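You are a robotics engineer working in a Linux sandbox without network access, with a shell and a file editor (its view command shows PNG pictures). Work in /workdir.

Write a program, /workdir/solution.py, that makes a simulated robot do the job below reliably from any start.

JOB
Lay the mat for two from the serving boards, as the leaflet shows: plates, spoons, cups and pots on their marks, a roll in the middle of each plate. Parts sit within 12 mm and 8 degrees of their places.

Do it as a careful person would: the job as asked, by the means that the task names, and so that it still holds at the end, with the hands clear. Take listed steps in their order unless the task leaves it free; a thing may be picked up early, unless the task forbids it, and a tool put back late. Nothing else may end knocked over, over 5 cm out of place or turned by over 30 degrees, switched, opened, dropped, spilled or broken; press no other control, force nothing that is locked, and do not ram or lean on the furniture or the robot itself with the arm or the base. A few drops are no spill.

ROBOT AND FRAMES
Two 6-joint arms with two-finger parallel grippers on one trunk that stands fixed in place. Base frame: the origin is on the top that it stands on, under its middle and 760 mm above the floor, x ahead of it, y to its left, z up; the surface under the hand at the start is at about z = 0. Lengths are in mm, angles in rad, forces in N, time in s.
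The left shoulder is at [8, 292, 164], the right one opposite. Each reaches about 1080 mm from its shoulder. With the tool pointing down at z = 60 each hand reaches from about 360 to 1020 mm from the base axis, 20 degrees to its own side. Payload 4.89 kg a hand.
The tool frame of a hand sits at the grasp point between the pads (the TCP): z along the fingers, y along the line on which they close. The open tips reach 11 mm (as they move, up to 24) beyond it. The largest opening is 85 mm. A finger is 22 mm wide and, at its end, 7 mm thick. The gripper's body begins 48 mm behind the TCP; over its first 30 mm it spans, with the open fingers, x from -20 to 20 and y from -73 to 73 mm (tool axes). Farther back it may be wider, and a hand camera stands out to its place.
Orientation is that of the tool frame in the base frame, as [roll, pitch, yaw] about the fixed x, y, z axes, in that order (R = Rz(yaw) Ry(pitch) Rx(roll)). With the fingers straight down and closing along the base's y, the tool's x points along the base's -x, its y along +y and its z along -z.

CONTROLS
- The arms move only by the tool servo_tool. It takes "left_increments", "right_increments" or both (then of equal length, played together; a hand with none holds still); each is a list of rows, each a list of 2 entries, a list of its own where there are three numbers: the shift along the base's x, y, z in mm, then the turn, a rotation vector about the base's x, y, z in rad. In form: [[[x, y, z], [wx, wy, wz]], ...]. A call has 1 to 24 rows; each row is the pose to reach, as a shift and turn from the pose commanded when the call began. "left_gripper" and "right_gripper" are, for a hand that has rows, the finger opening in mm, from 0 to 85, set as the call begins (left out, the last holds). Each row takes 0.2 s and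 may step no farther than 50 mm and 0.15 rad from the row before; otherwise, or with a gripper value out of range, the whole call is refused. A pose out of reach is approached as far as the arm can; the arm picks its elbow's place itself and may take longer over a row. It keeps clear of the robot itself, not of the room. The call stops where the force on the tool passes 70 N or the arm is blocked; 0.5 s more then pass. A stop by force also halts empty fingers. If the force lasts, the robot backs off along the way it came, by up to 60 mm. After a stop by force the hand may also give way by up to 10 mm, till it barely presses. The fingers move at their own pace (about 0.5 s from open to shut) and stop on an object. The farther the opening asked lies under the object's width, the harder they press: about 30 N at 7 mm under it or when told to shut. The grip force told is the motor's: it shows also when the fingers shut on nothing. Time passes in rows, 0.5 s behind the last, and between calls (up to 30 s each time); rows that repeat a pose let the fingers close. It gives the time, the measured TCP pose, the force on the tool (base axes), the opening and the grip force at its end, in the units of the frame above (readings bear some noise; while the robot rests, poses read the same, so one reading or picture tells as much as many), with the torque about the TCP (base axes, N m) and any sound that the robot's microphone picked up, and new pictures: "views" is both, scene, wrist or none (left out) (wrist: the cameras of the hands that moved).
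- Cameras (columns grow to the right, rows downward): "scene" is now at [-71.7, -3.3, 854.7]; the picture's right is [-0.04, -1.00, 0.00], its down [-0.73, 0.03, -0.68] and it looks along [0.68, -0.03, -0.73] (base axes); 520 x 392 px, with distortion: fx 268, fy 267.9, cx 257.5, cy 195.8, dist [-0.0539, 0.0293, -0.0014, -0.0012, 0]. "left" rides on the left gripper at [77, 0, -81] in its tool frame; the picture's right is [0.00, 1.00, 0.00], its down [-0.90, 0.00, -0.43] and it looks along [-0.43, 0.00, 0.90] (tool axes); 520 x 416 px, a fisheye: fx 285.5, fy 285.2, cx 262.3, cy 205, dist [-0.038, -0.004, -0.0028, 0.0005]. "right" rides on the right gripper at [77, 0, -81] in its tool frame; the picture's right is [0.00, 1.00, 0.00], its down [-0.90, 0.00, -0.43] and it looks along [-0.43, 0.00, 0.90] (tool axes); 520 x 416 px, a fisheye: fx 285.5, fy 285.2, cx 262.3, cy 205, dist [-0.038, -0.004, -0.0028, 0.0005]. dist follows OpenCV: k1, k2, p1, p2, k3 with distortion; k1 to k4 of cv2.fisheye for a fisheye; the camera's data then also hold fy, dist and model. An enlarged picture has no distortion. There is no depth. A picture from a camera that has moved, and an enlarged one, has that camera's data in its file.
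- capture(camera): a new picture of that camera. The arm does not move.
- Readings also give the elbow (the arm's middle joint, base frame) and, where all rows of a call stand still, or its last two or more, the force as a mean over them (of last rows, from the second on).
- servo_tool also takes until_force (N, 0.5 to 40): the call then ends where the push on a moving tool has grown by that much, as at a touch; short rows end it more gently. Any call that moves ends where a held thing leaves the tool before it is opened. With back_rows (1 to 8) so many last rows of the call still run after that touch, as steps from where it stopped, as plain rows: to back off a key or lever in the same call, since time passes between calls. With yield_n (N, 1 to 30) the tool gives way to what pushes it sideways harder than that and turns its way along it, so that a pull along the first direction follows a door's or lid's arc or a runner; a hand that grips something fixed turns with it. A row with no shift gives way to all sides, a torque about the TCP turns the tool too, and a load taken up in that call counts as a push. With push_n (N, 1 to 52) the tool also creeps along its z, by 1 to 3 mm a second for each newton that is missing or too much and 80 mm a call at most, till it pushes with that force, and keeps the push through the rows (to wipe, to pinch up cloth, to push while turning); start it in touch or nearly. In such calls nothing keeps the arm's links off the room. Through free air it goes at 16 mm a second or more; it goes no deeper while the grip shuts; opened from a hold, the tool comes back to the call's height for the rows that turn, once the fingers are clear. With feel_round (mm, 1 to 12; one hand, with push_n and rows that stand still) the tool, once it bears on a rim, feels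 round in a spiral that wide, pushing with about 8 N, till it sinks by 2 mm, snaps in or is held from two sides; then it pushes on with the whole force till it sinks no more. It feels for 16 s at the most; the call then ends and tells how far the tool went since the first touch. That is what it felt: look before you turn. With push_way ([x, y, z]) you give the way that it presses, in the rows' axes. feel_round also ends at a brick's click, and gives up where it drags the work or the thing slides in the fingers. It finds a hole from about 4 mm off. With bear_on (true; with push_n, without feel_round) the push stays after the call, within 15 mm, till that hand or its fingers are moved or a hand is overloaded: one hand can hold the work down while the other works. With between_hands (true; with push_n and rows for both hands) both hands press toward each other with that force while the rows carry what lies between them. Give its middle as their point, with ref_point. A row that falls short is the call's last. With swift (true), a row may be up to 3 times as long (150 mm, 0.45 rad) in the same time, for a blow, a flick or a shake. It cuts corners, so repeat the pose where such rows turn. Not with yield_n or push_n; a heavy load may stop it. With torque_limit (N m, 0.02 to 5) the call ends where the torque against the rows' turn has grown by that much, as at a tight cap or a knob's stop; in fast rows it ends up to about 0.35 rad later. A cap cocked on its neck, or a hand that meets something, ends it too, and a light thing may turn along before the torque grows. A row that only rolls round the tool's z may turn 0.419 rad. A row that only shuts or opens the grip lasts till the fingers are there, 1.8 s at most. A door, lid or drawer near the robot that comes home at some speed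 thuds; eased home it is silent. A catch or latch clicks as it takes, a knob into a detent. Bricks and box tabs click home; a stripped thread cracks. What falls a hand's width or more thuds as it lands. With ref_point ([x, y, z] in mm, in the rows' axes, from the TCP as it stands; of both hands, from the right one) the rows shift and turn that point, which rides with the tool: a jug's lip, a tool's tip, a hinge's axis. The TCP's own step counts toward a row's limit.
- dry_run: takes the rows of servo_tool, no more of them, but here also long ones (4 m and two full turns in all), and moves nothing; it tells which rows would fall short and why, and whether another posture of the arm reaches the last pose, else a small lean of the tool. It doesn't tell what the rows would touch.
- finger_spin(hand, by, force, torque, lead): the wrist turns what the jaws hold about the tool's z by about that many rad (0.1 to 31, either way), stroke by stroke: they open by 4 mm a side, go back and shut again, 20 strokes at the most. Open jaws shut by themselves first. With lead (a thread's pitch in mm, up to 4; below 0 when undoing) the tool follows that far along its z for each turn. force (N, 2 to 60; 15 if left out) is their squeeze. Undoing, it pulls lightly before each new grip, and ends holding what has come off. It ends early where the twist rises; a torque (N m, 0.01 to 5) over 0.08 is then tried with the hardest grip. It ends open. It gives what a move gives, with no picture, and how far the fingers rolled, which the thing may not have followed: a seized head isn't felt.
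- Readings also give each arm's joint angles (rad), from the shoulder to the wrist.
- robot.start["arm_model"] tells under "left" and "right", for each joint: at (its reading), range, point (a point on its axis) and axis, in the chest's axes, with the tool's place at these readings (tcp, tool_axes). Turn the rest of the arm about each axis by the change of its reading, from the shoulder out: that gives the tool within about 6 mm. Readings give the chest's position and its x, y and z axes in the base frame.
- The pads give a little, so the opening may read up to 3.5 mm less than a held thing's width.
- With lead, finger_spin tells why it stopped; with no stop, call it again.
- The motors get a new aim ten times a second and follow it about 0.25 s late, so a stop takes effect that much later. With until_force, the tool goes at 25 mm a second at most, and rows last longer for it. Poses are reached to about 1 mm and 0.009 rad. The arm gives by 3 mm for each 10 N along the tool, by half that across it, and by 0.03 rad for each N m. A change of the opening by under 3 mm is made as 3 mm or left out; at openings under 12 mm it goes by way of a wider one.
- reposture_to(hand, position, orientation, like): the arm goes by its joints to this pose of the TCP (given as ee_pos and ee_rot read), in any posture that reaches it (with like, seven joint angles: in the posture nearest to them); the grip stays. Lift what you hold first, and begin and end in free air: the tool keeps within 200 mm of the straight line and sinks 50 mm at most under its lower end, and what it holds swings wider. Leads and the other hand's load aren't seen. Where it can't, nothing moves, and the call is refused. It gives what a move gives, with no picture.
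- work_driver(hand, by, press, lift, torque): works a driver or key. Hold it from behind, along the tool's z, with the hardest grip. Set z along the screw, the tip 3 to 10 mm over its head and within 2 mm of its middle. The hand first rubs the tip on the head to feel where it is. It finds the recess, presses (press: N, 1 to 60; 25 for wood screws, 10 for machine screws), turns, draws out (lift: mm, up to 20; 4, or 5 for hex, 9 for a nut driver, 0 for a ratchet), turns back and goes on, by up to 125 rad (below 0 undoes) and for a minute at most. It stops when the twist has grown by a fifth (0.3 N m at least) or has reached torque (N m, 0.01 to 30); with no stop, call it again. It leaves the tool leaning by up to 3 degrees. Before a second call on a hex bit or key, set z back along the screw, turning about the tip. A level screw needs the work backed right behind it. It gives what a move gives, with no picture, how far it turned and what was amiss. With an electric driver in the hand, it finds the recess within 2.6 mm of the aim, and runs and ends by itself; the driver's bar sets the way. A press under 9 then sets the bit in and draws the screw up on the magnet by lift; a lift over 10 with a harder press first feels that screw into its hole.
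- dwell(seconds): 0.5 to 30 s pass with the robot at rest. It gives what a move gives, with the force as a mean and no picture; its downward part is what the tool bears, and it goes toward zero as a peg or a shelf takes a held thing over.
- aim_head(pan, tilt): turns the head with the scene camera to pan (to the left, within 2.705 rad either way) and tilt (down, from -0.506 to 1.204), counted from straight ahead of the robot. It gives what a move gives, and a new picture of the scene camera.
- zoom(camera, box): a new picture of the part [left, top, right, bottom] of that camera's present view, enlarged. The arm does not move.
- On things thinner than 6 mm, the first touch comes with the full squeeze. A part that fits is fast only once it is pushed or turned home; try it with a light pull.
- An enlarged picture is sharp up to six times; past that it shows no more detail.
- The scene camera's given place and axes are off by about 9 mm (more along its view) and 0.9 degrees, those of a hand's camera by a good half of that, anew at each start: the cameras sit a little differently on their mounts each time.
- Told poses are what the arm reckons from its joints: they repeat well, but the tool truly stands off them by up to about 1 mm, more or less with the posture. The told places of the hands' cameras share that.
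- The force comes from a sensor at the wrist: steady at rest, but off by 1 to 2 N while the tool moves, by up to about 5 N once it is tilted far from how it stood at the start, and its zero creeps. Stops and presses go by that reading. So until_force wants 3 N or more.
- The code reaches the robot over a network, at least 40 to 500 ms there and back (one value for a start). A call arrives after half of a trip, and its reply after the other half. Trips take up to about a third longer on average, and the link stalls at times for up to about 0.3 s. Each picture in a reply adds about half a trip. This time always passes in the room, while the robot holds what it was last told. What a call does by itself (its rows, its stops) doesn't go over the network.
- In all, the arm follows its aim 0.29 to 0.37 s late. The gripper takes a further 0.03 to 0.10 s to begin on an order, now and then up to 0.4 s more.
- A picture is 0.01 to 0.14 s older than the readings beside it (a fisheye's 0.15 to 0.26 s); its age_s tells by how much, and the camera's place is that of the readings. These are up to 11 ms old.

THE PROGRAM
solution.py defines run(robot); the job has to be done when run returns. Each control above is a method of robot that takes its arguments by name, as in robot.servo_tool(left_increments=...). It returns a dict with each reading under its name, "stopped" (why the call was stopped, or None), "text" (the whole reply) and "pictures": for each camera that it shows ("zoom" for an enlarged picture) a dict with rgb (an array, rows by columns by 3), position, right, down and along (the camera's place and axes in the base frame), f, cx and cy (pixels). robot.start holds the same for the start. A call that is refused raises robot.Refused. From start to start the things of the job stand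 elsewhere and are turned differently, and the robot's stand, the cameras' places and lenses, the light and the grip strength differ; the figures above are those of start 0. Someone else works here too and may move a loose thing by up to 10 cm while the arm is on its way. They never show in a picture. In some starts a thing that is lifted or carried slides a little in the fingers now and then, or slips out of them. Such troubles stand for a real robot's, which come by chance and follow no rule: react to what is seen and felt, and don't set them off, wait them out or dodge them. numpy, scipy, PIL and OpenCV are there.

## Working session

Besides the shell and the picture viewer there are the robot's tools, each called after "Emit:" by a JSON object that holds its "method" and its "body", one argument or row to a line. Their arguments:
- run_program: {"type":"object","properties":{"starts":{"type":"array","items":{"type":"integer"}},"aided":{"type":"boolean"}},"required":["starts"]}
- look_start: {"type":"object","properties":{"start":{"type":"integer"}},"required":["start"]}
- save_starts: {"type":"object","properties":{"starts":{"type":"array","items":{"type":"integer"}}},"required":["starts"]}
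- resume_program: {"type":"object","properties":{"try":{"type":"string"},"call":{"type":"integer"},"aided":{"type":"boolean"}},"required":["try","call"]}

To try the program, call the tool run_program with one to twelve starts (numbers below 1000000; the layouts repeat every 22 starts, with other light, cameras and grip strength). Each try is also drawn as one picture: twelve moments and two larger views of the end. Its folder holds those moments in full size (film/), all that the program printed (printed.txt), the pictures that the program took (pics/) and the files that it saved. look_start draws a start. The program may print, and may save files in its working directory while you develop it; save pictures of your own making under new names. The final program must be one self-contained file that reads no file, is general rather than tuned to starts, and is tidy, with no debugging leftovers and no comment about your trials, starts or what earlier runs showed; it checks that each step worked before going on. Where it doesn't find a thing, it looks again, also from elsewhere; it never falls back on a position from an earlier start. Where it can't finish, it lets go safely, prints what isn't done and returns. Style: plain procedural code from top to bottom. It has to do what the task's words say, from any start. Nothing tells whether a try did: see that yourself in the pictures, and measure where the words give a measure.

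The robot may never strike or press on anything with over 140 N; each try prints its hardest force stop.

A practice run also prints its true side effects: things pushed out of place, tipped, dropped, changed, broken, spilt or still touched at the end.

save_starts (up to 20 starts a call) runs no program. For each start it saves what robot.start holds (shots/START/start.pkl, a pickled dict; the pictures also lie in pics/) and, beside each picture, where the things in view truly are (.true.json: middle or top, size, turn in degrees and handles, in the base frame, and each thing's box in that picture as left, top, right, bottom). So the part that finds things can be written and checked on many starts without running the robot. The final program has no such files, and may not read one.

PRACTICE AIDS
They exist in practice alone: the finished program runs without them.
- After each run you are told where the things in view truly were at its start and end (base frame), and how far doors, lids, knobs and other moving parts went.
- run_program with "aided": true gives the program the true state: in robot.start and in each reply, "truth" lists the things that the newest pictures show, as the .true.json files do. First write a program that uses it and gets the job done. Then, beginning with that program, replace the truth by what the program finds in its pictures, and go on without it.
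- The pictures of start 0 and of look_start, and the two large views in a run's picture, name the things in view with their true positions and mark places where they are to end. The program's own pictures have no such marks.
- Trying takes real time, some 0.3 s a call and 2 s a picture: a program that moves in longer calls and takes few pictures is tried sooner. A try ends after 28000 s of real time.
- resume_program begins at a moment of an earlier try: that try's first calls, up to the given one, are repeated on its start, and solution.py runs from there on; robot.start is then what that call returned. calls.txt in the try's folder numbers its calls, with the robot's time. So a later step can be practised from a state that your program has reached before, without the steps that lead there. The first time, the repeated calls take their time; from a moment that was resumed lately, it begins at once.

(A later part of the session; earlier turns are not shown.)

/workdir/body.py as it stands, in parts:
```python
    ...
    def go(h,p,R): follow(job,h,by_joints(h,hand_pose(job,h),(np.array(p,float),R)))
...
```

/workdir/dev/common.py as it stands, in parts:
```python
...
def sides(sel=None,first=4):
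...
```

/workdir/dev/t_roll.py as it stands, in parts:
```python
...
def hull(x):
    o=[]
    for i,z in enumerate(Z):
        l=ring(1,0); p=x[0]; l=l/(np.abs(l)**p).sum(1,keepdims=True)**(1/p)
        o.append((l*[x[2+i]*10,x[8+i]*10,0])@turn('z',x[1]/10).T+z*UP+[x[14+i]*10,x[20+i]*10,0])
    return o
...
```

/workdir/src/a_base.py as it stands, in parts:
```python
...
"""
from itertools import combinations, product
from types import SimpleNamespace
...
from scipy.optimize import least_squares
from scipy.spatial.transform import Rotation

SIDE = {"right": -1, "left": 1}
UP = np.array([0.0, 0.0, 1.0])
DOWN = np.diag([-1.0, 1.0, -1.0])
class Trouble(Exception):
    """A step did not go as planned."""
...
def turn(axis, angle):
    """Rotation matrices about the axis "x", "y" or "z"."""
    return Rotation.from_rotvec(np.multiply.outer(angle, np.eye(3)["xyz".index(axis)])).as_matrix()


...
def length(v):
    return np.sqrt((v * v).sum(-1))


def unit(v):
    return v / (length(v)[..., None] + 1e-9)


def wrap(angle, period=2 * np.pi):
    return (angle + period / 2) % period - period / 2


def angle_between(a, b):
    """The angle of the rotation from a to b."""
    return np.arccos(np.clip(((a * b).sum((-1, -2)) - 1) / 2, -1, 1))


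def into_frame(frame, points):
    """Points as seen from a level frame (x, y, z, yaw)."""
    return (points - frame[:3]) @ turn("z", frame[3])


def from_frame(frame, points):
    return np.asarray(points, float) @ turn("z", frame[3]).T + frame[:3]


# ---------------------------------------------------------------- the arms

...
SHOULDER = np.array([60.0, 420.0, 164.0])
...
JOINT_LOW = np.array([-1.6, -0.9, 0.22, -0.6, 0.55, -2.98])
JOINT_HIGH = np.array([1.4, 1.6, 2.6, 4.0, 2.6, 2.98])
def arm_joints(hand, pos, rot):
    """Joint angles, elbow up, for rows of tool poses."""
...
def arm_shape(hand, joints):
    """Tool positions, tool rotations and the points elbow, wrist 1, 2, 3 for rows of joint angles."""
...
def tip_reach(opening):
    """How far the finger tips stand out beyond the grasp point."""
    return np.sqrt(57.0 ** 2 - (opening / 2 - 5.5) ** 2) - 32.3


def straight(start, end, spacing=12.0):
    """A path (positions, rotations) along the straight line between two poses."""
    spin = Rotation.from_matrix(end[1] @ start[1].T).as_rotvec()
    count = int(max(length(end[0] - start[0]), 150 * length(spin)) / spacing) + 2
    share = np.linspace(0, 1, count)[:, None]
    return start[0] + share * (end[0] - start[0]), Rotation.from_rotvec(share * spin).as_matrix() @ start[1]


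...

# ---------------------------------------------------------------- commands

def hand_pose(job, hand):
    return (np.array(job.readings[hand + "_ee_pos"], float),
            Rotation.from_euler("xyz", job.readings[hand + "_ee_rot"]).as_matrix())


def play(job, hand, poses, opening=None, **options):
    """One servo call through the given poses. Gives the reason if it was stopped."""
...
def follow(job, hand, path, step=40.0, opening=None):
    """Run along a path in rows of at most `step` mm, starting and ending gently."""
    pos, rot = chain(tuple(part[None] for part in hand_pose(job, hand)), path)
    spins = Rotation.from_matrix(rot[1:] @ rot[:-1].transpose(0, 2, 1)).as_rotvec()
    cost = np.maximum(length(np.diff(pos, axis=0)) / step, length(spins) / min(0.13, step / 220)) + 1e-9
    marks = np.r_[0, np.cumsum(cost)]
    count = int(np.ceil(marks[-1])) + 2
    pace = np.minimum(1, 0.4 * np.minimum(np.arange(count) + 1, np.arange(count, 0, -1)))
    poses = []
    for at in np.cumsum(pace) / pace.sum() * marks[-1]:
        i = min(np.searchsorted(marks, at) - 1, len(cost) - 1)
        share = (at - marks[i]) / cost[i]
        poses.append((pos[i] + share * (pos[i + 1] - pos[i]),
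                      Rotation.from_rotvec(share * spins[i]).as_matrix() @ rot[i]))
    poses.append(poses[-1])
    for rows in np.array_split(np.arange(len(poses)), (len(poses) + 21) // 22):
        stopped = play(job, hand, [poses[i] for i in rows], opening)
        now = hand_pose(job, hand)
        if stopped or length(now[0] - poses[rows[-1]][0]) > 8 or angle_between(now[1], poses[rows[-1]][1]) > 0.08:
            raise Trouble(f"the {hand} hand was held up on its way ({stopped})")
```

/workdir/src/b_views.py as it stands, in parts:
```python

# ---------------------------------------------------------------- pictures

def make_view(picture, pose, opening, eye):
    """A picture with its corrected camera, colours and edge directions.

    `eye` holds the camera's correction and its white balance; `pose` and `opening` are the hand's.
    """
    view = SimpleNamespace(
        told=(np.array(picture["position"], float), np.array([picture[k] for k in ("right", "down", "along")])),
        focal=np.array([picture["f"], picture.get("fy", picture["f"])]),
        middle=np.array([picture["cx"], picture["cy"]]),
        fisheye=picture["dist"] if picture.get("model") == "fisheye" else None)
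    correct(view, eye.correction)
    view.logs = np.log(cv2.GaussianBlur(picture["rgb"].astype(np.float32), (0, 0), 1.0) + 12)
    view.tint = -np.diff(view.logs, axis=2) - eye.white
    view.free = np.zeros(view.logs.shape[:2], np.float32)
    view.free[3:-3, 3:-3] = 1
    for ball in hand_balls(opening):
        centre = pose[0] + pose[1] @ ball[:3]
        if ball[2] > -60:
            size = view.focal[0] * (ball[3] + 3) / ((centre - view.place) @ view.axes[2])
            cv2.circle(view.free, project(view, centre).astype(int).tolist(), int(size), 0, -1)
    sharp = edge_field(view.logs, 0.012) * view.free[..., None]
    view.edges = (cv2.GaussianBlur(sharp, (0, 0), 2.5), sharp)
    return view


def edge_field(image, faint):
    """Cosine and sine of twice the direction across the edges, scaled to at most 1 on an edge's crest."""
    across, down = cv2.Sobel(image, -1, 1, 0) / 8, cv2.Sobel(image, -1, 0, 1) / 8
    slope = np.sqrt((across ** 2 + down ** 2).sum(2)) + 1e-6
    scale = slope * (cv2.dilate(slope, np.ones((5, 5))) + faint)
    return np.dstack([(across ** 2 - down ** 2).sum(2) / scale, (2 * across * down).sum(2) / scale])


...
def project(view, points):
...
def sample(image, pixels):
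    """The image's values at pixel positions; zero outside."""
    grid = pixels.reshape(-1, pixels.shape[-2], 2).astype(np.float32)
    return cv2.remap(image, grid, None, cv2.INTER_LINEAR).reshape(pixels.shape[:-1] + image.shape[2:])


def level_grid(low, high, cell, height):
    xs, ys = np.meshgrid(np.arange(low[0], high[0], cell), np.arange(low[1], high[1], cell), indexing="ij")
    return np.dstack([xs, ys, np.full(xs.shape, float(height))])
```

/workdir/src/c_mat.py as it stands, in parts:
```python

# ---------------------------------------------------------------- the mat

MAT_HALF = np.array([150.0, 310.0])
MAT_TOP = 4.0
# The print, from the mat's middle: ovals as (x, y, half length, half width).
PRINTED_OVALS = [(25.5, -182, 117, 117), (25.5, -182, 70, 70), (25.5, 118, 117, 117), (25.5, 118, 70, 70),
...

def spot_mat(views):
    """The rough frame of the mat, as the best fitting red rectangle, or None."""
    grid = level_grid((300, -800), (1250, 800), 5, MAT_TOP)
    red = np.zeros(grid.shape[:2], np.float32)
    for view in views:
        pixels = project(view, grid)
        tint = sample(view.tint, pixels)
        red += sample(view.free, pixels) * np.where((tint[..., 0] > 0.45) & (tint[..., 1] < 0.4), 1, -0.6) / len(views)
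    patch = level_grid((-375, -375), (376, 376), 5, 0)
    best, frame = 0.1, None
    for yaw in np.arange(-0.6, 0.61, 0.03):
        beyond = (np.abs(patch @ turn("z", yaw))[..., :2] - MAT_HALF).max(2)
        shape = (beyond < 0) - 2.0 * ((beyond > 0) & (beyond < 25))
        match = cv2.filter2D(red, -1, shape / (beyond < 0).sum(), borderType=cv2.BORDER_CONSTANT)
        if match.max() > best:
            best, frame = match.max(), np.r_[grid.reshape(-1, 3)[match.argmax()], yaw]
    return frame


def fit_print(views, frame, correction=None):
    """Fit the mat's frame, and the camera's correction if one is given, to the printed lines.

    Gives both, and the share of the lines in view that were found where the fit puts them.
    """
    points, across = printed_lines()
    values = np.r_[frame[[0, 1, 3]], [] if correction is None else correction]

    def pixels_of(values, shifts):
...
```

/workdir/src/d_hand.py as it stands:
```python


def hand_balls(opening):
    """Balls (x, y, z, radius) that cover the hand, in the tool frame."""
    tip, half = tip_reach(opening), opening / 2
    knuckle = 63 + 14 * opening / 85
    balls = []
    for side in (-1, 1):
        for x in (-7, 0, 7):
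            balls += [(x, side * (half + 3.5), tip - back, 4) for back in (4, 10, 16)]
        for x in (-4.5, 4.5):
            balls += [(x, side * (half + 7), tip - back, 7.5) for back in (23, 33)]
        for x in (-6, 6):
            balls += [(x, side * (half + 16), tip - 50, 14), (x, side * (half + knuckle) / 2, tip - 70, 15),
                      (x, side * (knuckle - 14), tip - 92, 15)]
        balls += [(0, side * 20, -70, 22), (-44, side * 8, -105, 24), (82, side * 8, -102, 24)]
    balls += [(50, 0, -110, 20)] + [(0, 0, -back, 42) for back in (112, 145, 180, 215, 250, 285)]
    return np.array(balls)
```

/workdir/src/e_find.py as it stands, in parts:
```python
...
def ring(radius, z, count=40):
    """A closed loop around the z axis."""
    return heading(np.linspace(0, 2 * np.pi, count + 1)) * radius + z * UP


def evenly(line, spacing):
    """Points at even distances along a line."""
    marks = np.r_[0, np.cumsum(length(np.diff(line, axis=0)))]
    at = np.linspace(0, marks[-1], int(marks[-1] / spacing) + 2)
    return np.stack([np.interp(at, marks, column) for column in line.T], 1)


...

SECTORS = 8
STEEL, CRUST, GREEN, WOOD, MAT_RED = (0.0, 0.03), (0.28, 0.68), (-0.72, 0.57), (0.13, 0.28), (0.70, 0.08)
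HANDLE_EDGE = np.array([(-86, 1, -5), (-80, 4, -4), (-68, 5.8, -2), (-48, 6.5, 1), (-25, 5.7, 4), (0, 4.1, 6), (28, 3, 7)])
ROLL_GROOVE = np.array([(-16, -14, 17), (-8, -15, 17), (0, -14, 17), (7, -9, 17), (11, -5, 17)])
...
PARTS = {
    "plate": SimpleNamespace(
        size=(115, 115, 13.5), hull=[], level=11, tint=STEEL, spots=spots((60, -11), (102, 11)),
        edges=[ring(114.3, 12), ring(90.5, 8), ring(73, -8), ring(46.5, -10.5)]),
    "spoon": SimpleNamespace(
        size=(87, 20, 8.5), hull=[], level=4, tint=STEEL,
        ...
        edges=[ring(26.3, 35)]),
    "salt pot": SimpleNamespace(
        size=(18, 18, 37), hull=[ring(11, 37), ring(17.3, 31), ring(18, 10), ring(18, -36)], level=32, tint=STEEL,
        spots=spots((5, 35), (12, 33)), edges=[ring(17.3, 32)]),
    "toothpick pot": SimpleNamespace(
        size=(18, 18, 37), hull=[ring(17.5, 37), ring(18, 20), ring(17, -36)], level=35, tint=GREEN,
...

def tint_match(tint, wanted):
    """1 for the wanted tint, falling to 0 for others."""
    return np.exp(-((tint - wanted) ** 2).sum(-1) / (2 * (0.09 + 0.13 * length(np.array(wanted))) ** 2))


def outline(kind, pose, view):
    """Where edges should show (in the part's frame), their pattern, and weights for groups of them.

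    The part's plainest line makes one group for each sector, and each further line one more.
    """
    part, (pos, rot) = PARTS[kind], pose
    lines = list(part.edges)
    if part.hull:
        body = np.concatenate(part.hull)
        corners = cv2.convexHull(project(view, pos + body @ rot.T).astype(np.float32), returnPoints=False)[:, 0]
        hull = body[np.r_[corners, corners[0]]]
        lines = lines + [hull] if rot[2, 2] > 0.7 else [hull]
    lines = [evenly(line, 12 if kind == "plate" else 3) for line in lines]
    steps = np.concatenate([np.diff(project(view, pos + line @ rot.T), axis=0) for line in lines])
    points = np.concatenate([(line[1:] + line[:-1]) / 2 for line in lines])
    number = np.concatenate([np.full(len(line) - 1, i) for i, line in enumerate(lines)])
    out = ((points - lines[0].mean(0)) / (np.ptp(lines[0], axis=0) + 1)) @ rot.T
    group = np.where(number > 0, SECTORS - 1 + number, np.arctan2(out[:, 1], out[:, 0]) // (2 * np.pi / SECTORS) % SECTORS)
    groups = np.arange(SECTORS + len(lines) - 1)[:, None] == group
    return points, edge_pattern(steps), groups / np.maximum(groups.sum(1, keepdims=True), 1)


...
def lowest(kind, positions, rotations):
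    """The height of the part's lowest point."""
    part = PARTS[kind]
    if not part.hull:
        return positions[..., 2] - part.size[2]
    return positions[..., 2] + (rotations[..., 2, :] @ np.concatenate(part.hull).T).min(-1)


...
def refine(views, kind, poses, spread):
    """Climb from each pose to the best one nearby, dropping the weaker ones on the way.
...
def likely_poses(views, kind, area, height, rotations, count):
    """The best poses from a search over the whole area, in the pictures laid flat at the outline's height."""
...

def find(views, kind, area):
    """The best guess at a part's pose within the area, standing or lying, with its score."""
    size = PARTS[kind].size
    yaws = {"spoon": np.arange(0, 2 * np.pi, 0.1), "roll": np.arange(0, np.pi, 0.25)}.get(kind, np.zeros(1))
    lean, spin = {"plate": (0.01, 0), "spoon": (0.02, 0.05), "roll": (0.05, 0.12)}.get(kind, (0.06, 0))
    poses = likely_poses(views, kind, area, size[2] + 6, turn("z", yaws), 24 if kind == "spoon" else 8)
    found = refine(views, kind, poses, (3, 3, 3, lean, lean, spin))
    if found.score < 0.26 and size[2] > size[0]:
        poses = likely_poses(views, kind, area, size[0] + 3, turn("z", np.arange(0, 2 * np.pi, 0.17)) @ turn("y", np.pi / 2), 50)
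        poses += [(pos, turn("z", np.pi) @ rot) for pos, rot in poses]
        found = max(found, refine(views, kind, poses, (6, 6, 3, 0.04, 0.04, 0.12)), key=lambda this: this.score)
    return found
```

```bash
cd /workdir && rm src/d_hand.py && python - <<'E'
s=open('src/a_base.py').read()
a=s.index("def straight("); b=s.index("# ---------------------------------------------------------------- commands")
s=s[:a]+'''def hand_balls(opening):
    """Balls (x, y, z, radius) in the tool frame that cover the hand, its camera and its wrist."""
    tip, half = tip_reach(opening), opening / 2
    knuckle = 63 + 14 * opening / 85
    balls = [(50, 0, -110, 20)] + [(0, 0, -back, 45) for back in (115, 145, 180, 215, 250, 280)]
    for side in (-1, 1):
        balls += [(x, side * (half + 3.5), tip - back, 4) for x in (-7, 0, 7) for back in (4, 10, 16)]
        balls += [(x, side * (half + 7), tip - back, 7.5) for x in (-4.5, 4.5) for back in (23, 33)]
        for x in (-6, 6):
            balls += [(x, side * (half + 16), tip - 50, 14), (x, side * ((half + knuckle) / 2 + 2), tip - 70, 15),
                      (x, side * (knuckle - 14), tip - 92, 15)]
        balls += [(0, side * 20, -70, 22), (-44, side * 8, -105, 26), (82, side * 8, -102, 27)]
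    return np.array(balls)


def arm_balls(hand, path, opening):
    """Centres (for each pose of the path) and radii of balls that cover the hand and the forearm."""
    elbow, first, second, third = arm_shape(hand, arm_joints(hand, *path))[2].transpose(1, 0, 2)
    links = [first + share * (elbow - first) for share in (0, 0.12, 0.24, 0.36, 0.5, 0.65)]
    links += [first + share * (second - first) for share in (-0.2, 0.33, 0.66)]
    links += [second + share * (third - second) for share in (-0.25, 0.1, 0.5)]
    balls = hand_balls(opening)
    return (np.concatenate([placed(path, balls[:, :3]), np.stack(links, 1)], 1),
            np.r_[balls[:, 3], np.full(len(links), 52.0)])


def within_reach(hand, path):
    joints = arm_joints(hand, *path)
    return ((joints > JOINT_LOW) & (joints < JOINT_HIGH)).all(1)


def straight(*poses, spacing=12.0):
    """A path (positions, rotations) along straight lines through the poses."""
    pieces = []
    for start, end in zip(poses, poses[1:]):
        spin = Rotation.from_matrix(end[1] @ start[1].T).as_rotvec()
        share = np.linspace(0, 1, int(max(length(end[0] - start[0]), 150 * length(spin)) / spacing) + 2)[1:, None]
        pieces.append((start[0] + share * (end[0] - start[0]), Rotation.from_rotvec(share * spin).as_matrix() @ start[1]))
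    return chain(*pieces)


def by_joints(hand, start, end, rear=0.0):
    """The path between two poses on which all joints turn evenly, the arm rearing up by an angle meanwhile."""
    first, last = arm_joints(hand, *chain(start, end))
    up = rear * np.array([0, -1, 0, -1, 0, 0])
    stops = [first, first + up, last + up, last]
    joints = [np.linspace(a, b, int(np.abs(b - a) @ [50, 50, 30, 15, 15, 10]) + 2) for a, b in zip(stops, stops[1:])]
    return arm_shape(hand, np.concatenate(joints))[:2]


'''+s[b:]
a=s.index("# ---------------------------------------------------------------- the arms")
s=s[:a].rstrip()+'''


def placed(pose, points):
    """Points given in a body's frame, for one pose (position, rotation) of it or for rows of poses."""
    return pose[0][..., None, :] + points @ np.swapaxes(pose[1], -1, -2)


def compose(pose, inner):
    """The pose of something that has the pose `inner` in a body's frame."""
    return pose[0] + pose[1] @ inner[0], pose[1] @ inner[1]


def chain(*paths):
    """Poses and rows of poses, joined into one path."""
    return (np.concatenate([np.reshape(p[0], (-1, 3)) for p in paths]),
            np.concatenate([np.reshape(p[1], (-1, 3, 3)) for p in paths]))


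def raised(pose, height):
    return pose[0] + np.multiply.outer(height, UP), pose[1]


def yaw_of(direction):
    return np.arctan2(direction[..., 1], direction[..., 0])


'''+s[a:]
s=s.replace('''    pos, rot = chain(tuple(part[None] for part in hand_pose(job, hand)), path)''','''    pos, rot = chain(hand_pose(job, hand), path)''')
s+='''

def creep(job, hand, poses, force):
    """Go slowly along straight lines through the poses. Gives the reason if a touch ended it early."""
    rows = list(zip(*straight(hand_pose(job, hand), *poses, spacing=6)))
    for first in range(0, len(rows), 24):
        stopped = play(job, hand, rows[first:first + 24], until_force=force)
        if stopped:
            return stopped
    return None


def set_fingers(job, hand, opening):
    play(job, hand, [hand_pose(job, hand)] * 4, opening)
'''
s=s.replace("from itertools import combinations, product","from itertools import product").replace("from scipy.spatial.transform","from scipy.spatial import cKDTree\nfrom scipy.spatial.transform")
open('src/a_base.py','w').write(s)

s=open('src/b_views.py').read()
s=s.replace('''def make_view(picture, pose, opening, eye):
    """A picture with its corrected camera, colours and edge directions.

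    `eye` holds the camera's correction and its white balance; `pose` and `opening` are the hand's.
    """''','''def make_view(picture, pose, opening, side):
    """A hand camera's picture with its corrected camera, its tints and edges, and where it sees freely."""''').replace("eye.","side.")
s=s.replace('''    sharp = edge_field''','''    leaflet = side.leaflet[(side.leaflet - view.place) @ view.axes[2] > 30]
    if view.fisheye is None and len(leaflet) > 2:
        cv2.fillConvexPoly(view.free, cv2.convexHull(project(view, leaflet).astype(np.int32)), 0)
    sharp = edge_field''')
s=s.replace('''def edge_field(''','''def take_view(job, hand, wide=False):
    if wide:
        picture = job.robot.capture(camera=hand)["pictures"][hand]
    else:
        picture = job.robot.zoom(camera=hand, box=[122, 30, 402, 290])["pictures"]["zoom"]
    return make_view(picture, hand_pose(job, hand), job.readings[hand + "_width"], job.sides[hand])


def edge_field(''',1)
s+='''

def tint_match(tint, wanted):
    """1 for the wanted tint, falling to 0 for others."""
    return np.exp(-((tint - wanted) ** 2).sum(-1) / (2 * (0.09 + 0.13 * length(np.array(wanted))) ** 2))


def tint_map(views, grid, wanted):
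    """How well the tint at each point of a grid matches, over the views that see it."""
    total, weight = 0.0, 0.01
    for view in views:
        pixels = project(view, grid)
        free = sample(view.free, pixels)
        total, weight = total + free * tint_match(sample(view.tint, pixels), wanted), weight + free
    return total / weight
'''
s=s.replace('''# ---------------------------------------------------------------- pictures
''','''# ---------------------------------------------------------------- pictures

# Tints, as the logarithms of red / green and green / blue under white light.
STEEL, CRUST, GREEN = (0.0, 0.03), (0.28, 0.68), (-0.72, 0.57)
WOOD, MAT_RED, FLASK_ORANGE = (0.13, 0.28), (0.70, 0.08), (0.65, 1.15)

''')
open('src/b_views.py','w').write(s)

s=open('src/c_mat.py').read()
a=s.index("def spot_mat"); b=s.index("def fit_print")
s=s[:a]+'''def spot_sheet(views, tint, half, top, area):
    """The rough frame of the rectangle of this tint and half size that fits best in the area, or None."""
    grid = level_grid(*area, 4, top)
    tinted = tint_map(views, grid, tint)
    reach = 4 * int(length(half) / 4 + 8)
    patch = level_grid((-reach, -reach), (reach + 1, reach + 1), 4, 0)
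    best, frame = 0.12, None
    for yaw in np.linspace(-0.6, 0.6, 41):
        beyond = (np.abs(patch @ turn("z", yaw))[..., :2] - half).max(2)
        shape = (beyond < 0) - 2.0 * ((beyond > 0) & (beyond < 16))
        fit = cv2.filter2D(tinted, -1, shape / (beyond < 0).sum(), borderType=cv2.BORDER_CONSTANT)
        if fit.max() > best:
            best, frame = fit.max(), np.r_[grid.reshape(-1, 3)[fit.argmax()], yaw]
    return frame


'''+s[b:]
s=s.replace('''MAT_HALF = np.array([150.0, 310.0])
MAT_TOP = 4.0
''','''MAT_HALF, MAT_TOP = np.array([150.0, 310.0]), 4.0
BOARD_HALF, BOARD_TOP = np.array([170.0, 150.0]), 8.0
TABLE_AREA = (300, -1000), (1200, 1000)
''').replace("---- the mat\n","---- the mat and the boards\n")
s+='''

def ground(side, points):
    """The height of the board, the mat or the table under the points."""
    if side.board is None:
        return np.full(points.shape[:-1], BOARD_TOP)
    on_mat, on_board = ((np.abs(into_frame(frame, points)[..., :2]) < half + 3).all(-1)
                        for frame, half in ((side.mat, MAT_HALF), (side.board, BOARD_HALF)))
    return np.maximum(on_mat * MAT_TOP, on_board * BOARD_TOP)
'''
open('src/c_mat.py','w').write(s)

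s=open('src/e_find.py').read()
a=s.index("def tint_match"); b=s.index("def outline"); s=s[:a]+s[b:]
s=s.replace("STEEL, CRUST, GREEN, WOOD, MAT_RED = (0.0, 0.03), (0.28, 0.68), (-0.72, 0.57), (0.13, 0.28), (0.70, 0.08)\n","")
a=s.index("def find(")
s=s[:a]+'''def find(views, kind, area, expected, taken):
    """The part's pose, or None. It is sought where expected, then all over the area but for the places taken."""
    size, yaws = PARTS[kind].size, {"spoon": np.arange(0, 2 * np.pi, 0.1), "roll": np.arange(0, np.pi, 0.25)}
    lean, spin = {"plate": (0.01, 0), "spoon": (0.02, 0.05), "roll": (0.05, 0.12)}.get(kind, (0.06, 0.04))
    best = SimpleNamespace(score=0.19, pose=None)

    def attempt(poses, spread, trust):
        poses = [pose for pose in poses if all(length((pose[0] - other)[:2]) > 30 for other in taken)]
        found = refine(views, kind, poses, (spread, spread, 3, lean, lean, spin)) if poses else None
        if found and trust * found.score > best.score:
            best.score, best.pose = trust * found.score, found.pose

    attempt(expected, 4, 1)
    if best.score < 0.27:
        attempt(likely_poses(views, kind, area, size[2] + 6, turn("z", yaws.get(kind, np.zeros(1))), 24), 3, 1)
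    if best.score < 0.25 and size[2] > size[0]:
        poses = likely_poses(views, kind, area, size[0] + 3, turn("z", np.arange(0, 2 * np.pi, 0.17)) @ LYING, 50)
        attempt(poses + [(pos, turn("z", np.pi) @ rot) for pos, rot in poses], 6, 0.8)
    return best.pose


def straightened(side, views, kind, pose):
    """The pose without the slight tilt that comes of noise; a roll's knot tells which way round it is."""
    pos, rot = pose
    if rot[2, 2] < 0.7:
        return pos, turn("z", yaw_of(rot[:, 2])) @ LYING
    level = turn("z", yaw_of(rot[:, 0]))
    if kind == "roll":
        light = [sum(sample(view.logs, project(view, placed((pos, way), ROLL_GROOVE)))[:, 1].sum() for view in views
                     if sample(view.free, project(view, placed((pos, level), ring(20, 17)))).min() > 0.9)
                 for way in (level, turn("z", np.pi) @ level)]
        return pos, level if light[0] <= light[1] else turn("z", np.pi) @ level
    if kind == "plate":
        under = ground(side, pos + ring(30, 0)) + PARTS[kind].size[2]
        if np.ptp(under) == 0 and abs(under[0] - pos[2]) < 6:
            pos = np.r_[pos[:2], under[0]]
    return pos, level if kind == "spoon" or rot[2, 2] > np.cos(0.09) else rot
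'''
s=s.replace("SECTORS = 8\n",'SECTORS = 8\nLYING = turn("y", np.pi / 2)\n')
open('src/e_find.py','w').write(s)
E
cat > src/f_plan.py <<'E'


# ---------------------------------------------------------------- room to move

ROOMY = 45.0
PLATE_PROFILE = [(0, -11.5), (71, -11.5), (90, 10), (115, 12.5)]


def lofted(loops, spacing):
    """Points on the surface that is stretched over a row of loops."""
    points = []
    for a, b in zip(loops, loops[1:]):
        for share in np.linspace(0, 1, int(length(b - a).max() / spacing) + 2):
            points.append(evenly(a + share * (b - a), spacing))
    return np.concatenate(points)


def skin(kind, spacing):
    """Points on a part's surface, in its own frame."""
    part = PARTS[kind]
    if kind == "plate":
        return lofted([ring(radius, z) for radius, z in PLATE_PROFILE], spacing)
    if kind == "spoon":
        bowl = lofted([part.edges[0], ring(0, -8) + [60, 0, 0]], spacing)
        return np.concatenate([bowl] + [evenly(line, spacing) for line in part.edges[1:]])
    return lofted([part.hull[0] * UP] + part.hull + [part.hull[-1] * UP], spacing)


def leaflet_skin(mat):
    """The leaflet stands along the mat's near edge, leaning back on its props."""
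    wedge = np.array([(-153, 0, -4), (-249, 0, 284), (-262, 0, 284), (-298, 0, -4), (-153, 0, -4)], float)
    return from_frame(mat, lofted([wedge * UP + [-255, -212, 0], wedge - [0, 212, 0], wedge + [0, 212, 0],
                                   wedge * UP + [-255, 212, 0]], 8))


def obstacles(job, hand, without=None):
    """A search tree of surface points for each thing that stands about."""
    side = job.sides[hand]
    clouds = {key: placed(pose, skin(key[1], 4)) for key, pose in job.parts.items() if key != without}
    clouds.update(leaflet=side.leaflet, flask=side.flask)
    return {name: cKDTree(points) for name, points in clouds.items() if len(points)}


def gaps(trees, centres, radii):
    """For each obstacle and each pose, the least gap to the balls."""
    result = np.full((len(trees),) + centres.shape[:2], ROOMY)
    radii = np.broadcast_to(radii, centres.shape[:2])
    for row, tree in zip(result, trees.values()):
        near = length(centres - np.clip(centres, tree.mins, tree.maxes)) - radii < ROOMY
        row[near] = tree.query(centres[near], distance_upper_bound=ROOMY + radii.max())[0] - radii[near]
    return np.minimum(result.min(2), ROOMY)


def headroom(side, centres, radii):
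    """For each pose, the balls' height over the ground and over the clutter around the work space."""
    x, y, _ = np.moveaxis(into_frame(side.mat, centres), -1, 0)
    clutter = np.select([(np.abs(y) + radii > 770) & (x - radii < -60), x - radii < -312, x - radii < -260], [265, 90, 48], 0)
    return (centres[..., 2] - radii - np.maximum(clutter, ground(side, centres))).min(1)


def travel(job, hand, goal, opening):
    """Take the empty hand to a pose, high over everything."""
    trees, options = obstacles(job, hand), []
    for rear in (0, 0.12, 0.25, 0.4):
        path = by_joints(hand, hand_pose(job, hand), goal, rear)
        centres, radii = arm_balls(hand, path, 85)
        gap = np.min([*gaps(trees, centres, radii), headroom(job.sides[hand], centres, radii) + 10,
                      (centres[..., 2] - radii).min(1) - 70, np.full(len(centres), 25)], 0)
        options.append((min(gap[0], gap[-1]) - gap.min() + 5 * rear, gap.min(), path))
    _, gap, path = min(options, key=lambda option: option[0])
    if gap < -15:
        raise Trouble(f"the {hand} hand finds no free way")
    follow(job, hand, path, opening=opening)


# ---------------------------------------------------------------- planning a move

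# Finger openings: to come down around the part, to hold it, the width then felt, and to let it go.
FINGERS = {"plate": (24, 0, 14, 24), "spoon": (22, 0, 8, 17), "cup": (74, 44, 54, 66),
           "salt pot": (56, 27, 36, 48), "toothpick pot": (56, 27, 36, 48), "roll": (72, 48, 50, 62)}
RIM_SLIDE = 45.0
HOVER_HEIGHT = 140.0


def is_lying(pose):
    return pose[1][2, 2] < 0.7


def stances(kind, pose):
    """All the poses that look the same as this one: a standing round part may be spun about its axis."""
    if kind in ("spoon", "roll") or is_lying(pose):
        return chain(pose)
    return chain(*[(pose[0], pose[1] @ turn("z", yaw)) for yaw in np.arange(24) * np.pi / 12])


def grips(side, kind, pose):
    """The ways to hold a part, as tool poses in its frame, each with its cost."""
    if kind == "plate":
        for slope, spin in product((0.57, 0.7), (-np.pi / 2, np.pi / 2)):
            rot = turn("y", slope - np.pi / 2) @ DOWN
            depth, gap = 41 - 23 * slope - tip_reach(12), 25 * np.sin(slope) - 0.9
            yield ([-115, 0, 11] + depth * rot[:, 2] - (gap / 2 + 1.5) * rot[:, 0], rot @ turn("z", spin)), 0
        return
    if is_lying(pose):
        height, leans = 6, np.radians([45, 55, 65, 90, 105, 120])
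    else:
        height, leans = {"spoon": (4, [-0.3, 0, 0.3]), "roll": (7, [-0.3, 0, 0.3])}.get(kind, (16, [0, 0.25, 0.5]))
    floor = max(ground(side, pose[0] + ring(32, 0)).max() + 2.5, lowest(kind, *pose) + 1.5)
    balls = hand_balls(FINGERS[kind][2])
    for lean, spin in product(leans, (0, np.pi)):
        rot = turn("y", -lean) @ DOWN @ turn("z", spin)
        tool = compose(pose, (height * UP, rot))
        short = max(floor - (placed(tool, balls[:, :3])[:, 2] - balls[:, 3]).min(), 0)
        yield (height * UP + short / tool[1][2, 2] * rot[:, 2], rot), 20 * abs(lean - (0.8 if is_lying(pose) else 0))


def approach(kind, tool):
    """The poses on the way in: hovering, and down beside the part. A plate's rim is then taken from the side."""
    entry = tool[0] - (RIM_SLIDE if kind == "plate" else 0) * tool[1][..., 2], tool[1]
    return raised(entry, np.maximum(HOVER_HEIGHT - entry[0][..., 2], 60)), entry


def rate_stops(job, key, trees, poses, grip, opening, setting_down):
    """The cost of taking or leaving the part in each pose, and which obstacles are in the way there."""
    hand, kind = key
    tool = compose(poses, grip)
    hover, entry = approach(kind, tool)
    path = chain(tool, *[(a[0] + share * (b[0] - a[0]), tool[1])
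                         for a, b, share in [(tool, entry, 0.5)] + [(entry, hover, s) for s in (0, 0.2, 0.4, 0.7, 1)]])
    centres, radii = arm_balls(hand, path, opening)
    possible = (within_reach(hand, path) & (headroom(job.sides[hand], centres, radii) > 0)).reshape(7, -1).all(0)
    gap = np.zeros((len(trees), len(possible)))
    gap[:, possible] = gaps(trees, centres[np.tile(possible, 7)], radii).reshape(len(trees), 7, -1).min(1)
    for i, name in enumerate(trees):
        if name in job.parts and possible.any() and (kind, name[1]) != ("roll", "plate"):
            room = own_room(job, key, name, trees[name], poses, setting_down)
            gap[i] = np.minimum(gap[i], room)
    toll = np.array([[shifting_cost(job, key, name)] for name in trees])
    cost = np.where(gap < 1.5, toll, 60 * np.exp(-gap / 7)).sum(0)
    return np.where(possible, cost, np.inf), gap < 1.5


def own_room(job, key, name, tree, poses, setting_down):
    """The gap between the part, going straight up or down, and another one. A plate leaves room to take that one."""
    places, index = np.unique(np.c_[poses[0], poses[1][:, :, 2]].round(1), axis=0, return_index=True)[0], None
    points = placed(poses, skin(key[1], 7))
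    if not setting_down:
        above = tree.data[tree.data[:, 2] > points[0, :, 2].max() - 8]
        return ROOMY if not len(above) or cKDTree(above[:, :2]).query(points[0, :, :2])[0].min() > 2.5 else 0.0
    spare = 18 if key[1] == "plate" and not on_mark(job, name) else 2
    return cKDTree(tree.data[:, :2]).query(points[..., :2], distance_upper_bound=70)[0].min(1) - spare


def shifting_cost(job, key, name):
    """The cost of having to clear an obstacle away first."""
    if name not in job.parts or name[1] == "plate":
        return np.inf
    return 3000 if on_mark(job, name) else 1000


def load_points(kind, grip):
    """Points on the held part, in its frame. A plate pinched by its rim sags."""
    if kind != "plate":
        return skin(kind, 7)
    points, rim = skin(kind, 16), np.array([-110, 0, 11])
    sag = turn("y", np.arcsin(-grip[1][2, 2]) - 0.22)
    return np.r_[points, (points - rim) @ sag.T + rim]


def carry_path(job, key, trees, start, goal, grip):
    """The cost and the tool's path for carrying a part: as low as is safe, and keeping it upright."""
    hand, kind = key
    top = start[1] @ goal[1].T @ UP
    tip = unit(np.cross(top, UP)) * np.arccos(np.clip(top[2], -1, 1))
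    yaw = yaw_of((goal[1] @ (Rotation.from_rotvec(tip).as_matrix() @ start[1]).T)[:, 0])
    load, best = load_points(kind, grip), (np.inf, None)
    all_known = all(other in job.parts for other in MARKS if other[0] == hand)
    lifts = (125, 160, 200, 235) if kind == "plate" else (25, 45, 70, 100, 130) if all_known else (110, 140)
    for lift, spin, timing in product(lifts, (yaw, yaw - np.copysign(2 * np.pi, yaw)), ((0, 1), (0, 0.5), (0.5, 1))):
        cost = 0.2 * lift + 3 * abs(spin) + (timing != (0, 1))
        if cost > best[0]:
            continue
        share = np.linspace(0, 1, int(max(length(goal[0] - start[0]) / 12, 14 * abs(spin), 14 * length(tip))) + 3)
        turned = np.interp(share, timing, (0, 1))
        pos = start[0] + share[:, None] * (goal[0] - start[0])
        pos[:, 2] = max(start[0][2], goal[0][2]) + lift
        poses = pos, turn("z", spin * turned) @ Rotation.from_rotvec(turned[:, None] * tip).as_matrix() @ start[1]
        path = compose(poses, grip)
        if not within_reach(hand, path).all():
            continue
        centres, radii = arm_balls(hand, path, FINGERS[kind][2])
        if headroom(job.sides[hand], centres, radii).min() < 8 or placed(poses, load)[..., 2].min() < BOARD_TOP + 8:
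            continue
        gap = min(gaps(trees, centres, radii).min(), gaps(trees, placed(poses, load), 4).min())
        cost += 150 * np.exp(-gap / 10)
        if gap > 3 and cost < best[0]:
            best = cost, path
    return best


def plan_move(job, key, goals):
    """The best way to take a part to one of the goals (pose, cost), or None. It may name parts to clear away first."""
    hand, kind = key
    trees, starts = obstacles(job, hand, key), stances(kind, job.parts[key])
    ends = chain(*[stances(kind, pose) for pose, _ in goals])
    end_costs = np.repeat([cost for _, cost in goals], len(ends[0]) // len(goals))
    options = []
    for grip, grip_cost in grips(job.sides[hand], kind, job.parts[key]):
        take, before = rate_stops(job, key, trees, starts, grip, FINGERS[kind][0], False)
        leave, after = rate_stops(job, key, trees, ends, grip, FINGERS[kind][3], True)
        first, last = (arm_joints(hand, *compose(poses, grip)) for poses in (starts, ends))
        costs = take[:, None] + leave + end_costs + grip_cost + 3 * np.abs(first[:, None] - last).sum(2)
        for i, j in zip(*np.unravel_index(np.argsort(costs, None)[:8], costs.shape)):
            options.append(SimpleNamespace(
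                key=key, grip=grip, cost=costs[i, j], start=(starts[0][i], starts[1][i]), goal=(ends[0][j], ends[1][j]),
                blockers=[name for name, flag in zip(trees, before[:, i] | after[:, j]) if flag]))
    plans = []
    for plan in sorted(options, key=lambda option: option.cost):
        if np.isfinite(plan.cost) and len(plans) < 4:
            others = {name: tree for name, tree in trees.items() if name not in plan.blockers}
            cost, plan.path = carry_path(job, key, others, plan.start, plan.goal, plan.grip)
            plan.cost += cost
            if plan.path is not None:
                plans.append(plan)
    return min(plans, key=lambda plan: plan.cost, default=None)


def parking_goals(job, key, rotations, keep_free):
    """Flat spots on the mat or the board, clear of other things, of the marks served earlier and of `keep_free`."""
    hand, kind = key
    side, order = job.sides[hand], list(MARKS)
    clouds = [tree.data for tree in obstacles(job, hand, key).values()] + [keep_free]
    clouds += [placed(mark_pose(job, other), skin(other[1], 6)) for other in order[:order.index(key)]]
    others, goals = cKDTree(np.concatenate(clouds)[:, :2]), []
    for (frame, half), rot in product(((side.mat, MAT_HALF), (side.board, BOARD_HALF)), rotations):
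        if frame is None:
            continue
        centres = from_frame(frame, level_grid(-half, half, 12, -lowest(kind, np.zeros(3), rot)).reshape(-1, 3))
        points = centres[:, None] + skin(kind, 14) @ rot.T
        fits = ((np.abs(into_frame(frame, points)[..., :2]) < half - 10).all((1, 2))
                & (SIDE[hand] * into_frame(side.mat, centres)[:, 1] > -50)
                & (length(centres - mark_pose(job, key)[0]) > 40) & (length(centres - job.parts[key][0]) > 30))
        room = np.minimum(others.query(points[fits, :, :2], distance_upper_bound=60)[0].min(1, initial=60), 60)
        goals += [((pos, rot), 200 * np.exp(-gap / 15) + 0.04 * length(pos - job.parts[key][0]))
                  for pos, gap in zip(centres[fits], room) if gap > 10]
    chosen = []
    for pose, cost in sorted(goals, key=lambda goal: goal[1]):
        if all(length(pose[0] - other[0]) > 40 or angle_between(pose[1], other[1]) > 0.1 for other, _ in chosen):
            chosen.append((pose, cost))
        if len(chosen) == (6 if len(rotations) == 1 else 60):
            break
    return chosen


def plan_parking(job, key, keep_free):
    """A move that puts a part aside; one that lies on its side is stood up, or else laid where that is easy."""
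    level = turn("z", np.arange(16) * np.pi / 8)
    choices = [level if key[1] in ("spoon", "roll") else level[:1]]
    if is_lying(job.parts[key]):
        choices.append(level[6:11] @ LYING)
    for rotations in choices:
        goals = parking_goals(job, key, rotations, keep_free)
        plan = plan_move(job, key, goals) if goals else None
        if plan:
            return plan
    return None


def next_move(job, key):
    """The next move on the way to getting a part onto its mark, or None."""
    pos, rot = mark_pose(job, key)
    goals = [((pos + shift * rot[:, 1], rot), 8 * abs(shift)) for shift in ((0, -3, 3) if key[1] == "spoon" else (0,))]
    keep_free = np.zeros((0, 3))
    plan = plan_move(job, key, goals) or plan_parking(job, key, keep_free)
    for _ in range(3):
        if not plan or not plan.blockers:
            return plan
        tools = chain(compose(plan.start, plan.grip), compose(plan.goal, plan.grip))
        balls = arm_balls(plan.key[0], chain(tools, approach(plan.key[1], tools)[1]), 60)[0].reshape(-1, 3)
        keep_free = np.r_[keep_free, balls[balls[:, 2] < 110], placed(plan.goal, skin(plan.key[1], 8))]
        plan = plan_parking(job, plan.blockers[0], keep_free)
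    return None
E
cat > src/g_job.py <<'E'


# ---------------------------------------------------------------- the marks

# The parts in the leaflet's order, each with the hand that serves it and its mark on the mat (x, y, yaw).
MARKS = {
    ("right", "plate"): (25.5, -182, 0), ("left", "plate"): (25.5, 118, 0),
    ("right", "spoon"): (38.5, -36.3, np.pi), ("left", "spoon"): (38.5, 264.2, np.pi),
    ("right", "cup"): (-108.7, -36.4, 0), ("left", "cup"): (-108.7, 264, 0),
    ("right", "salt pot"): (-118.6, -277.3, 0), ("left", "toothpick pot"): (-118.7, 39.6, 0),
    ("right", "roll"): (25.5, -182, np.pi / 2), ("left", "roll"): (25.5, 118, np.pi / 2),
}


def mark_pose(job, key):
    """Where a part belongs. A roll goes between its mark and the middle of the plate that stands there."""
    hand, kind = key
    mat, (x, y, yaw) = job.sides[hand].mat, MARKS[key]
    pos = from_frame(mat, [x, y, PARTS[kind].size[2]])
    if kind == "roll":
        pos[2] += 2
        if on_mark(job, (hand, "plate")):
            pos[:2] = (pos[:2] + job.parts[hand, "plate"][0][:2]) / 2
    return pos, turn("z", mat[3] + yaw)


def on_mark(job, key):
    """Whether a part was seen in its place. The bar is strict until the part has been tried a few times."""
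    if key not in job.parts:
        return False
    (pos, rot), (wanted, wanted_rot) = job.parts[key], mark_pose(job, key)
    shift, twist = (6.5, 0.075) if job.tries[key] < 3 else (9.5, 0.11)
    turned = abs(wrap(yaw_of(rot[:, 0]) - yaw_of(wanted_rot[:, 0]), np.pi if key[1] == "roll" and job.tries[key] > 1 else 2 * np.pi))
    return bool(length((pos - wanted)[:2]) < shift and abs(pos[2] - wanted[2]) < 9 and rot[2, 2] > np.cos(0.15)
                and (turned < twist or key[1] not in ("spoon", "roll")))


# ---------------------------------------------------------------- looking

# Where the hand stands for a survey of its side: from the mat's middle x and y outward, height, and yaw.
STATIONS = [(-70, 250, 330, 0), (-60, 40, 330, 0), (40, 130, 290, -1.4), (70, 400, 290, -1.4),
            (50, 620, 290, -1.4), (-60, 620, 330, 0), (-70, 470, 330, 0)]
CALIBRATION_STATION = (-20, 260, 300, 1.4)


def station_pose(job, hand, station):
    x, y, z, yaw = station
    pos, rot = from_frame(job.sides[hand].mat, [x, SIDE[hand] * y, z]), turn("z", SIDE[hand] * yaw) @ DOWN
    inward = unit((SHOULDER * [1, SIDE[hand], 1] - pos) * [1, 1, 0])
    while arm_joints(hand, pos[None], rot[None])[0, 2] < 0.35:
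        pos = pos + 5 * inward
    return pos, rot


def tour(job, hand, stations):
    views = []
    for station in stations:
        travel(job, hand, station_pose(job, hand, station), 85)
        views.append(take_view(job, hand))
    return views


def calibrate(job, hand):
    """Find the mat, and from its print the camera's true place on the hand and its white balance."""
    side = job.sides[hand]
    for x, y in ((600, 160), (660, 320), (560, 60)):
        follow(job, hand, by_joints(hand, hand_pose(job, hand), (np.array([x, SIDE[hand] * y, 380.0]), DOWN)), opening=85)
        side.mat = spot_sheet([take_view(job, hand, wide=True)], MAT_RED, MAT_HALF, MAT_TOP, TABLE_AREA)
        if side.mat is None:
            continue
        side.leaflet = leaflet_skin(side.mat)
        views = tour(job, hand, [CALIBRATION_STATION] + STATIONS)
        side.mat, correction, share = fit_print(views, side.mat, side.correction)
        if share > 0.45:
            break
    else:
        raise Trouble(f"the {hand} hand's camera does not find the mat")
    grid = from_frame(side.mat, level_grid((-120, -280), (120, 280), 8, 0))
    tints = [sample(view.tint, project(view, grid))[sample(view.free, project(view, grid)) > 0.9] for view in views]
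    side.correction, side.leaflet = correction, leaflet_skin(side.mat)
    side.white = (np.median(np.concatenate(tints), 0) - MAT_RED).astype(np.float32)
    for view in views:
        view.tint -= side.white
    locate(job, hand, views)


def locate(job, hand, views):
    """Bring what is known of the hand's side up to date."""
    side = job.sides[hand]
    mat, _, share = fit_print(views, side.mat)
    if share < 0.3:
        rough = spot_sheet(views, MAT_RED, MAT_HALF, MAT_TOP, TABLE_AREA)
        mat, _, share = (mat, None, 0) if rough is None else fit_print(views, rough)
    if share > 0.3 and length((mat - side.mat) * [1, 1, 0, 250]) > 4:
        side.mat = mat
    corners = from_frame(side.mat, [(-320, -SIDE[hand] * 150, 0), (220, SIDE[hand] * 800, 0)])
    area = corners.min(0)[:2], corners.max(0)[:2]
    side.board = spot_sheet(views, WOOD, BOARD_HALF, BOARD_TOP, area)
    grid = level_grid(*area, 6, 12)
    orange = cv2.morphologyEx(np.uint8(tint_map(views, grid, FLASK_ORANGE) > 0.5), cv2.MORPH_OPEN, np.ones((4, 4)))
    rim = grid[cv2.morphologyEx(orange, cv2.MORPH_GRADIENT, np.ones((3, 3))) > 0]
    side.flask = (rim[:, None] + np.arange(0, 251, 10)[:, None] * UP).reshape(-1, 3)
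    for key in [key for key in MARKS if key[0] == hand]:
        expected = [job.parts.pop(key)] if key in job.parts else []
        taken = [pose[0] for other, pose in job.parts.items() if other[1] == key[1]]
        pose = find(views, key[1], area, expected, taken)
        if pose is not None:
            job.parts[key] = straightened(side, views, key[1], pose)
    side.surveyed = job.moves


def survey(job, hand):
    """Look the hand's side over; if a part is missing, look again from other places."""
    views = []
    for shift in ((0, 0, 0, 0), (40, -90, 20, 0.6), (-40, 70, 30, -0.5)):
        views += tour(job, hand, np.add(STATIONS, shift))
        locate(job, hand, views)
        if all(key in job.parts or job.tries[key] >= MOST_TRIES for key in MARKS if key[0] == hand):
            return


def still_there(job, key):
    """A last look from close by."""
    pose = job.parts[key]
    found = refine([take_view(job, key[0], wide=True)], key[1], [pose], (3, 3, 0.1, 0, 0, 0.03))
    return found.score > 0.12 and length(found.pose[0] - pose[0]) < 7


# ---------------------------------------------------------------- handling

MOST_TRIES = 7


def holds(job, key):
    hand, kind = key
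    _, squeeze, width, _ = FINGERS[kind]
    felt = job.readings[hand + "_width"]
    return squeeze + (0.4 if kind == "roll" else 2.5) < felt < width + 8


def let_go(job, key):
    """Open the fingers and draw the hand up and away."""
    hand, kind = key
    set_fingers(job, hand, FINGERS[kind][3])
    hover, entry = approach(kind, hand_pose(job, hand))
    follow(job, hand, straight(hand_pose(job, hand), entry, hover), 15)


def carry_out(job, plan):
    """Pick a part up and set it down. Whatever happens, the hand ends empty and above the table."""
    key = hand, kind = plan.key
    opening, squeeze, _, _ = FINGERS[kind]
    take, leave = compose(plan.start, plan.grip), compose(plan.goal, plan.grip)
    hover, entry = approach(kind, take)
    travel(job, hand, hover, opening)
    if not still_there(job, key):
        raise Trouble(f"the {kind} is not where it was seen")
    if creep(job, hand, [entry, take], 5):
        follow(job, hand, straight(hand_pose(job, hand), entry if kind == "plate" else hand_pose(job, hand), hover), 15)
        raise Trouble(f"the fingers met something on their way to the {kind}")
    try:
        set_fingers(job, hand, squeeze)
        if not holds(job, key):
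            raise Trouble(f"the fingers missed the {kind}")
        lift, above = (plan.path[0][0], plan.path[1][0]), (plan.path[0][-1], plan.path[1][-1])
        follow(job, hand, straight(take, lift), 14)
        if not holds(job, key):
            raise Trouble(f"the {kind} slipped out")
        follow(job, hand, plan.path, 24)
        if not holds(job, key):
            raise Trouble(f"the {kind} slipped out")
        job.parts[key] = plan.goal
        sink, force = {"plate": (0, 14), "roll": (0.5, 3.5)}.get(kind, (5, 3.5))
        creep(job, hand, [raised(leave, -sink)], force)
    except Trouble:
        if holds(job, key) and hand_pose(job, hand)[0][2] > take[0][2] + 5:
            pose = hand_pose(job, hand)
            creep(job, hand, [raised(pose, min(take[0][2], leave[0][2]) - pose[0][2])], 14 if kind == "plate" else 3.5)
        raise
    finally:
        let_go(job, key)


def serve(job, key):
    """One move toward getting a part onto its mark, and a survey to see what came of it."""
    hand = key[0]
    job.tries[key] += 1
    try:
        plan = next_move(job, key) if key in job.parts else None
        if plan is None:
            job.tries[key] += 2
            raise Trouble(f"the {key[1]} of the {hand} side is " + ("out of reach" if key in job.parts else "not to be seen"))
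        hand = plan.key[0]
        job.moves += 1
        carry_out(job, plan)
    except Trouble as trouble:
        print(f"{trouble}; looking again")
    survey(job, hand)


def lay_the_mat(job):
    for hand in SIDE:
        calibrate(job, hand)
    while True:
        waiting = [key for key in MARKS if not on_mark(job, key) and job.tries[key] < MOST_TRIES
                   and (key[1] != "roll" or on_mark(job, (key[0], "plate")))]
        stale = [hand for hand in SIDE if job.sides[hand].surveyed < job.moves]
        if waiting:
            serve(job, waiting[0])
        elif stale:
            survey(job, stale[0])
        else:
            return


def run(robot):
    job = SimpleNamespace(robot=robot, readings=dict(robot.start), parts={}, tries=dict.fromkeys(MARKS, 0), moves=0)
    job.sides = {hand: SimpleNamespace(correction=np.zeros(6), white=np.zeros(2, np.float32), mat=None, board=None,
                                       leaflet=np.zeros((0, 3)), flask=np.zeros((0, 3)), surveyed=-1) for hand in SIDE}
    try:
        for hand in SIDE:
            pose = hand_pose(job, hand)
            follow(job, hand, straight(pose, raised(pose, 380 - pose[0][2])))
        lay_the_mat(job)
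    except (Trouble, robot.Refused) as trouble:
        print(f"stopped: {trouble}")
    missing = [f"{kind} ({hand})" for hand, kind in MARKS if not on_mark(job, (hand, kind))]
    print("not done: " + ", ".join(missing) if missing else "the mat is laid")
E
python - <<'E'
s=open('/workdir/src/f_plan.py').read()
s=s.replace("    places, index = np.unique(np.c_[poses[0], poses[1][:, :, 2]].round(1), axis=0, return_index=True)[0], None\n","")
open('/workdir/src/f_plan.py','w').write(s)
E
cat > dev/layouts.py <<'E'
import json,glob,pickle
out={}
for d in sorted(glob.glob('/workdir/shots/*'),key=lambda d:int(d.split('/')[-1])):
    T={}
    for f in glob.glob(d+'/pics/*.true.json'):
        x=json.load(open(f)); x=x if isinstance(x,list) else x.get('things',x)
        for t in x: T[t['name'],round(t['centre'][0]/10),round(t['centre'][1]/10)]=t
    out[int(d.split('/')[-1])]=list(T.values())
    print(d[-2:],sum(any(w in t['name'] for w in('dinner','steel cup','salt pot','toothpick pot','bread roll','table spoon')) for t in T.values()),end='; ')
pickle.dump(out,open('/workdir/dev/layouts.pkl','wb'))
print([t for t in out[6] if t['name']=='steel cup'])
E
python dev/layouts.py
```

```text
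/0 10; /2 10; /5 10; /6 10; /7 10; /8 10; /9 10; 10 10; 11 10; 12 10; 13 10; 14 10; 15 10; 16 10; 17 10; 18 10; 19 10; 20 10; 21 10; 22 10; 26 10; [{'name': 'steel cup', 'centre': [877.0, -349.0, 43.0], 'size': [56.0, 55.0, 72.0], 'yaw': -83.0, 'tilt': 9, 'foot_top_z': [2.0, 84.0], 'box': [45, 287, 85, 334]}, {'name': 'steel cup', 'centre': [847.0, 272.0, 43.0], 'size': [56.0, 55.0, 72.0], 'yaw': 77.0, 'tilt': 12, 'foot_top_z': [1.0, 85.0], 'box': [349, 296, 375, 342]}]
```

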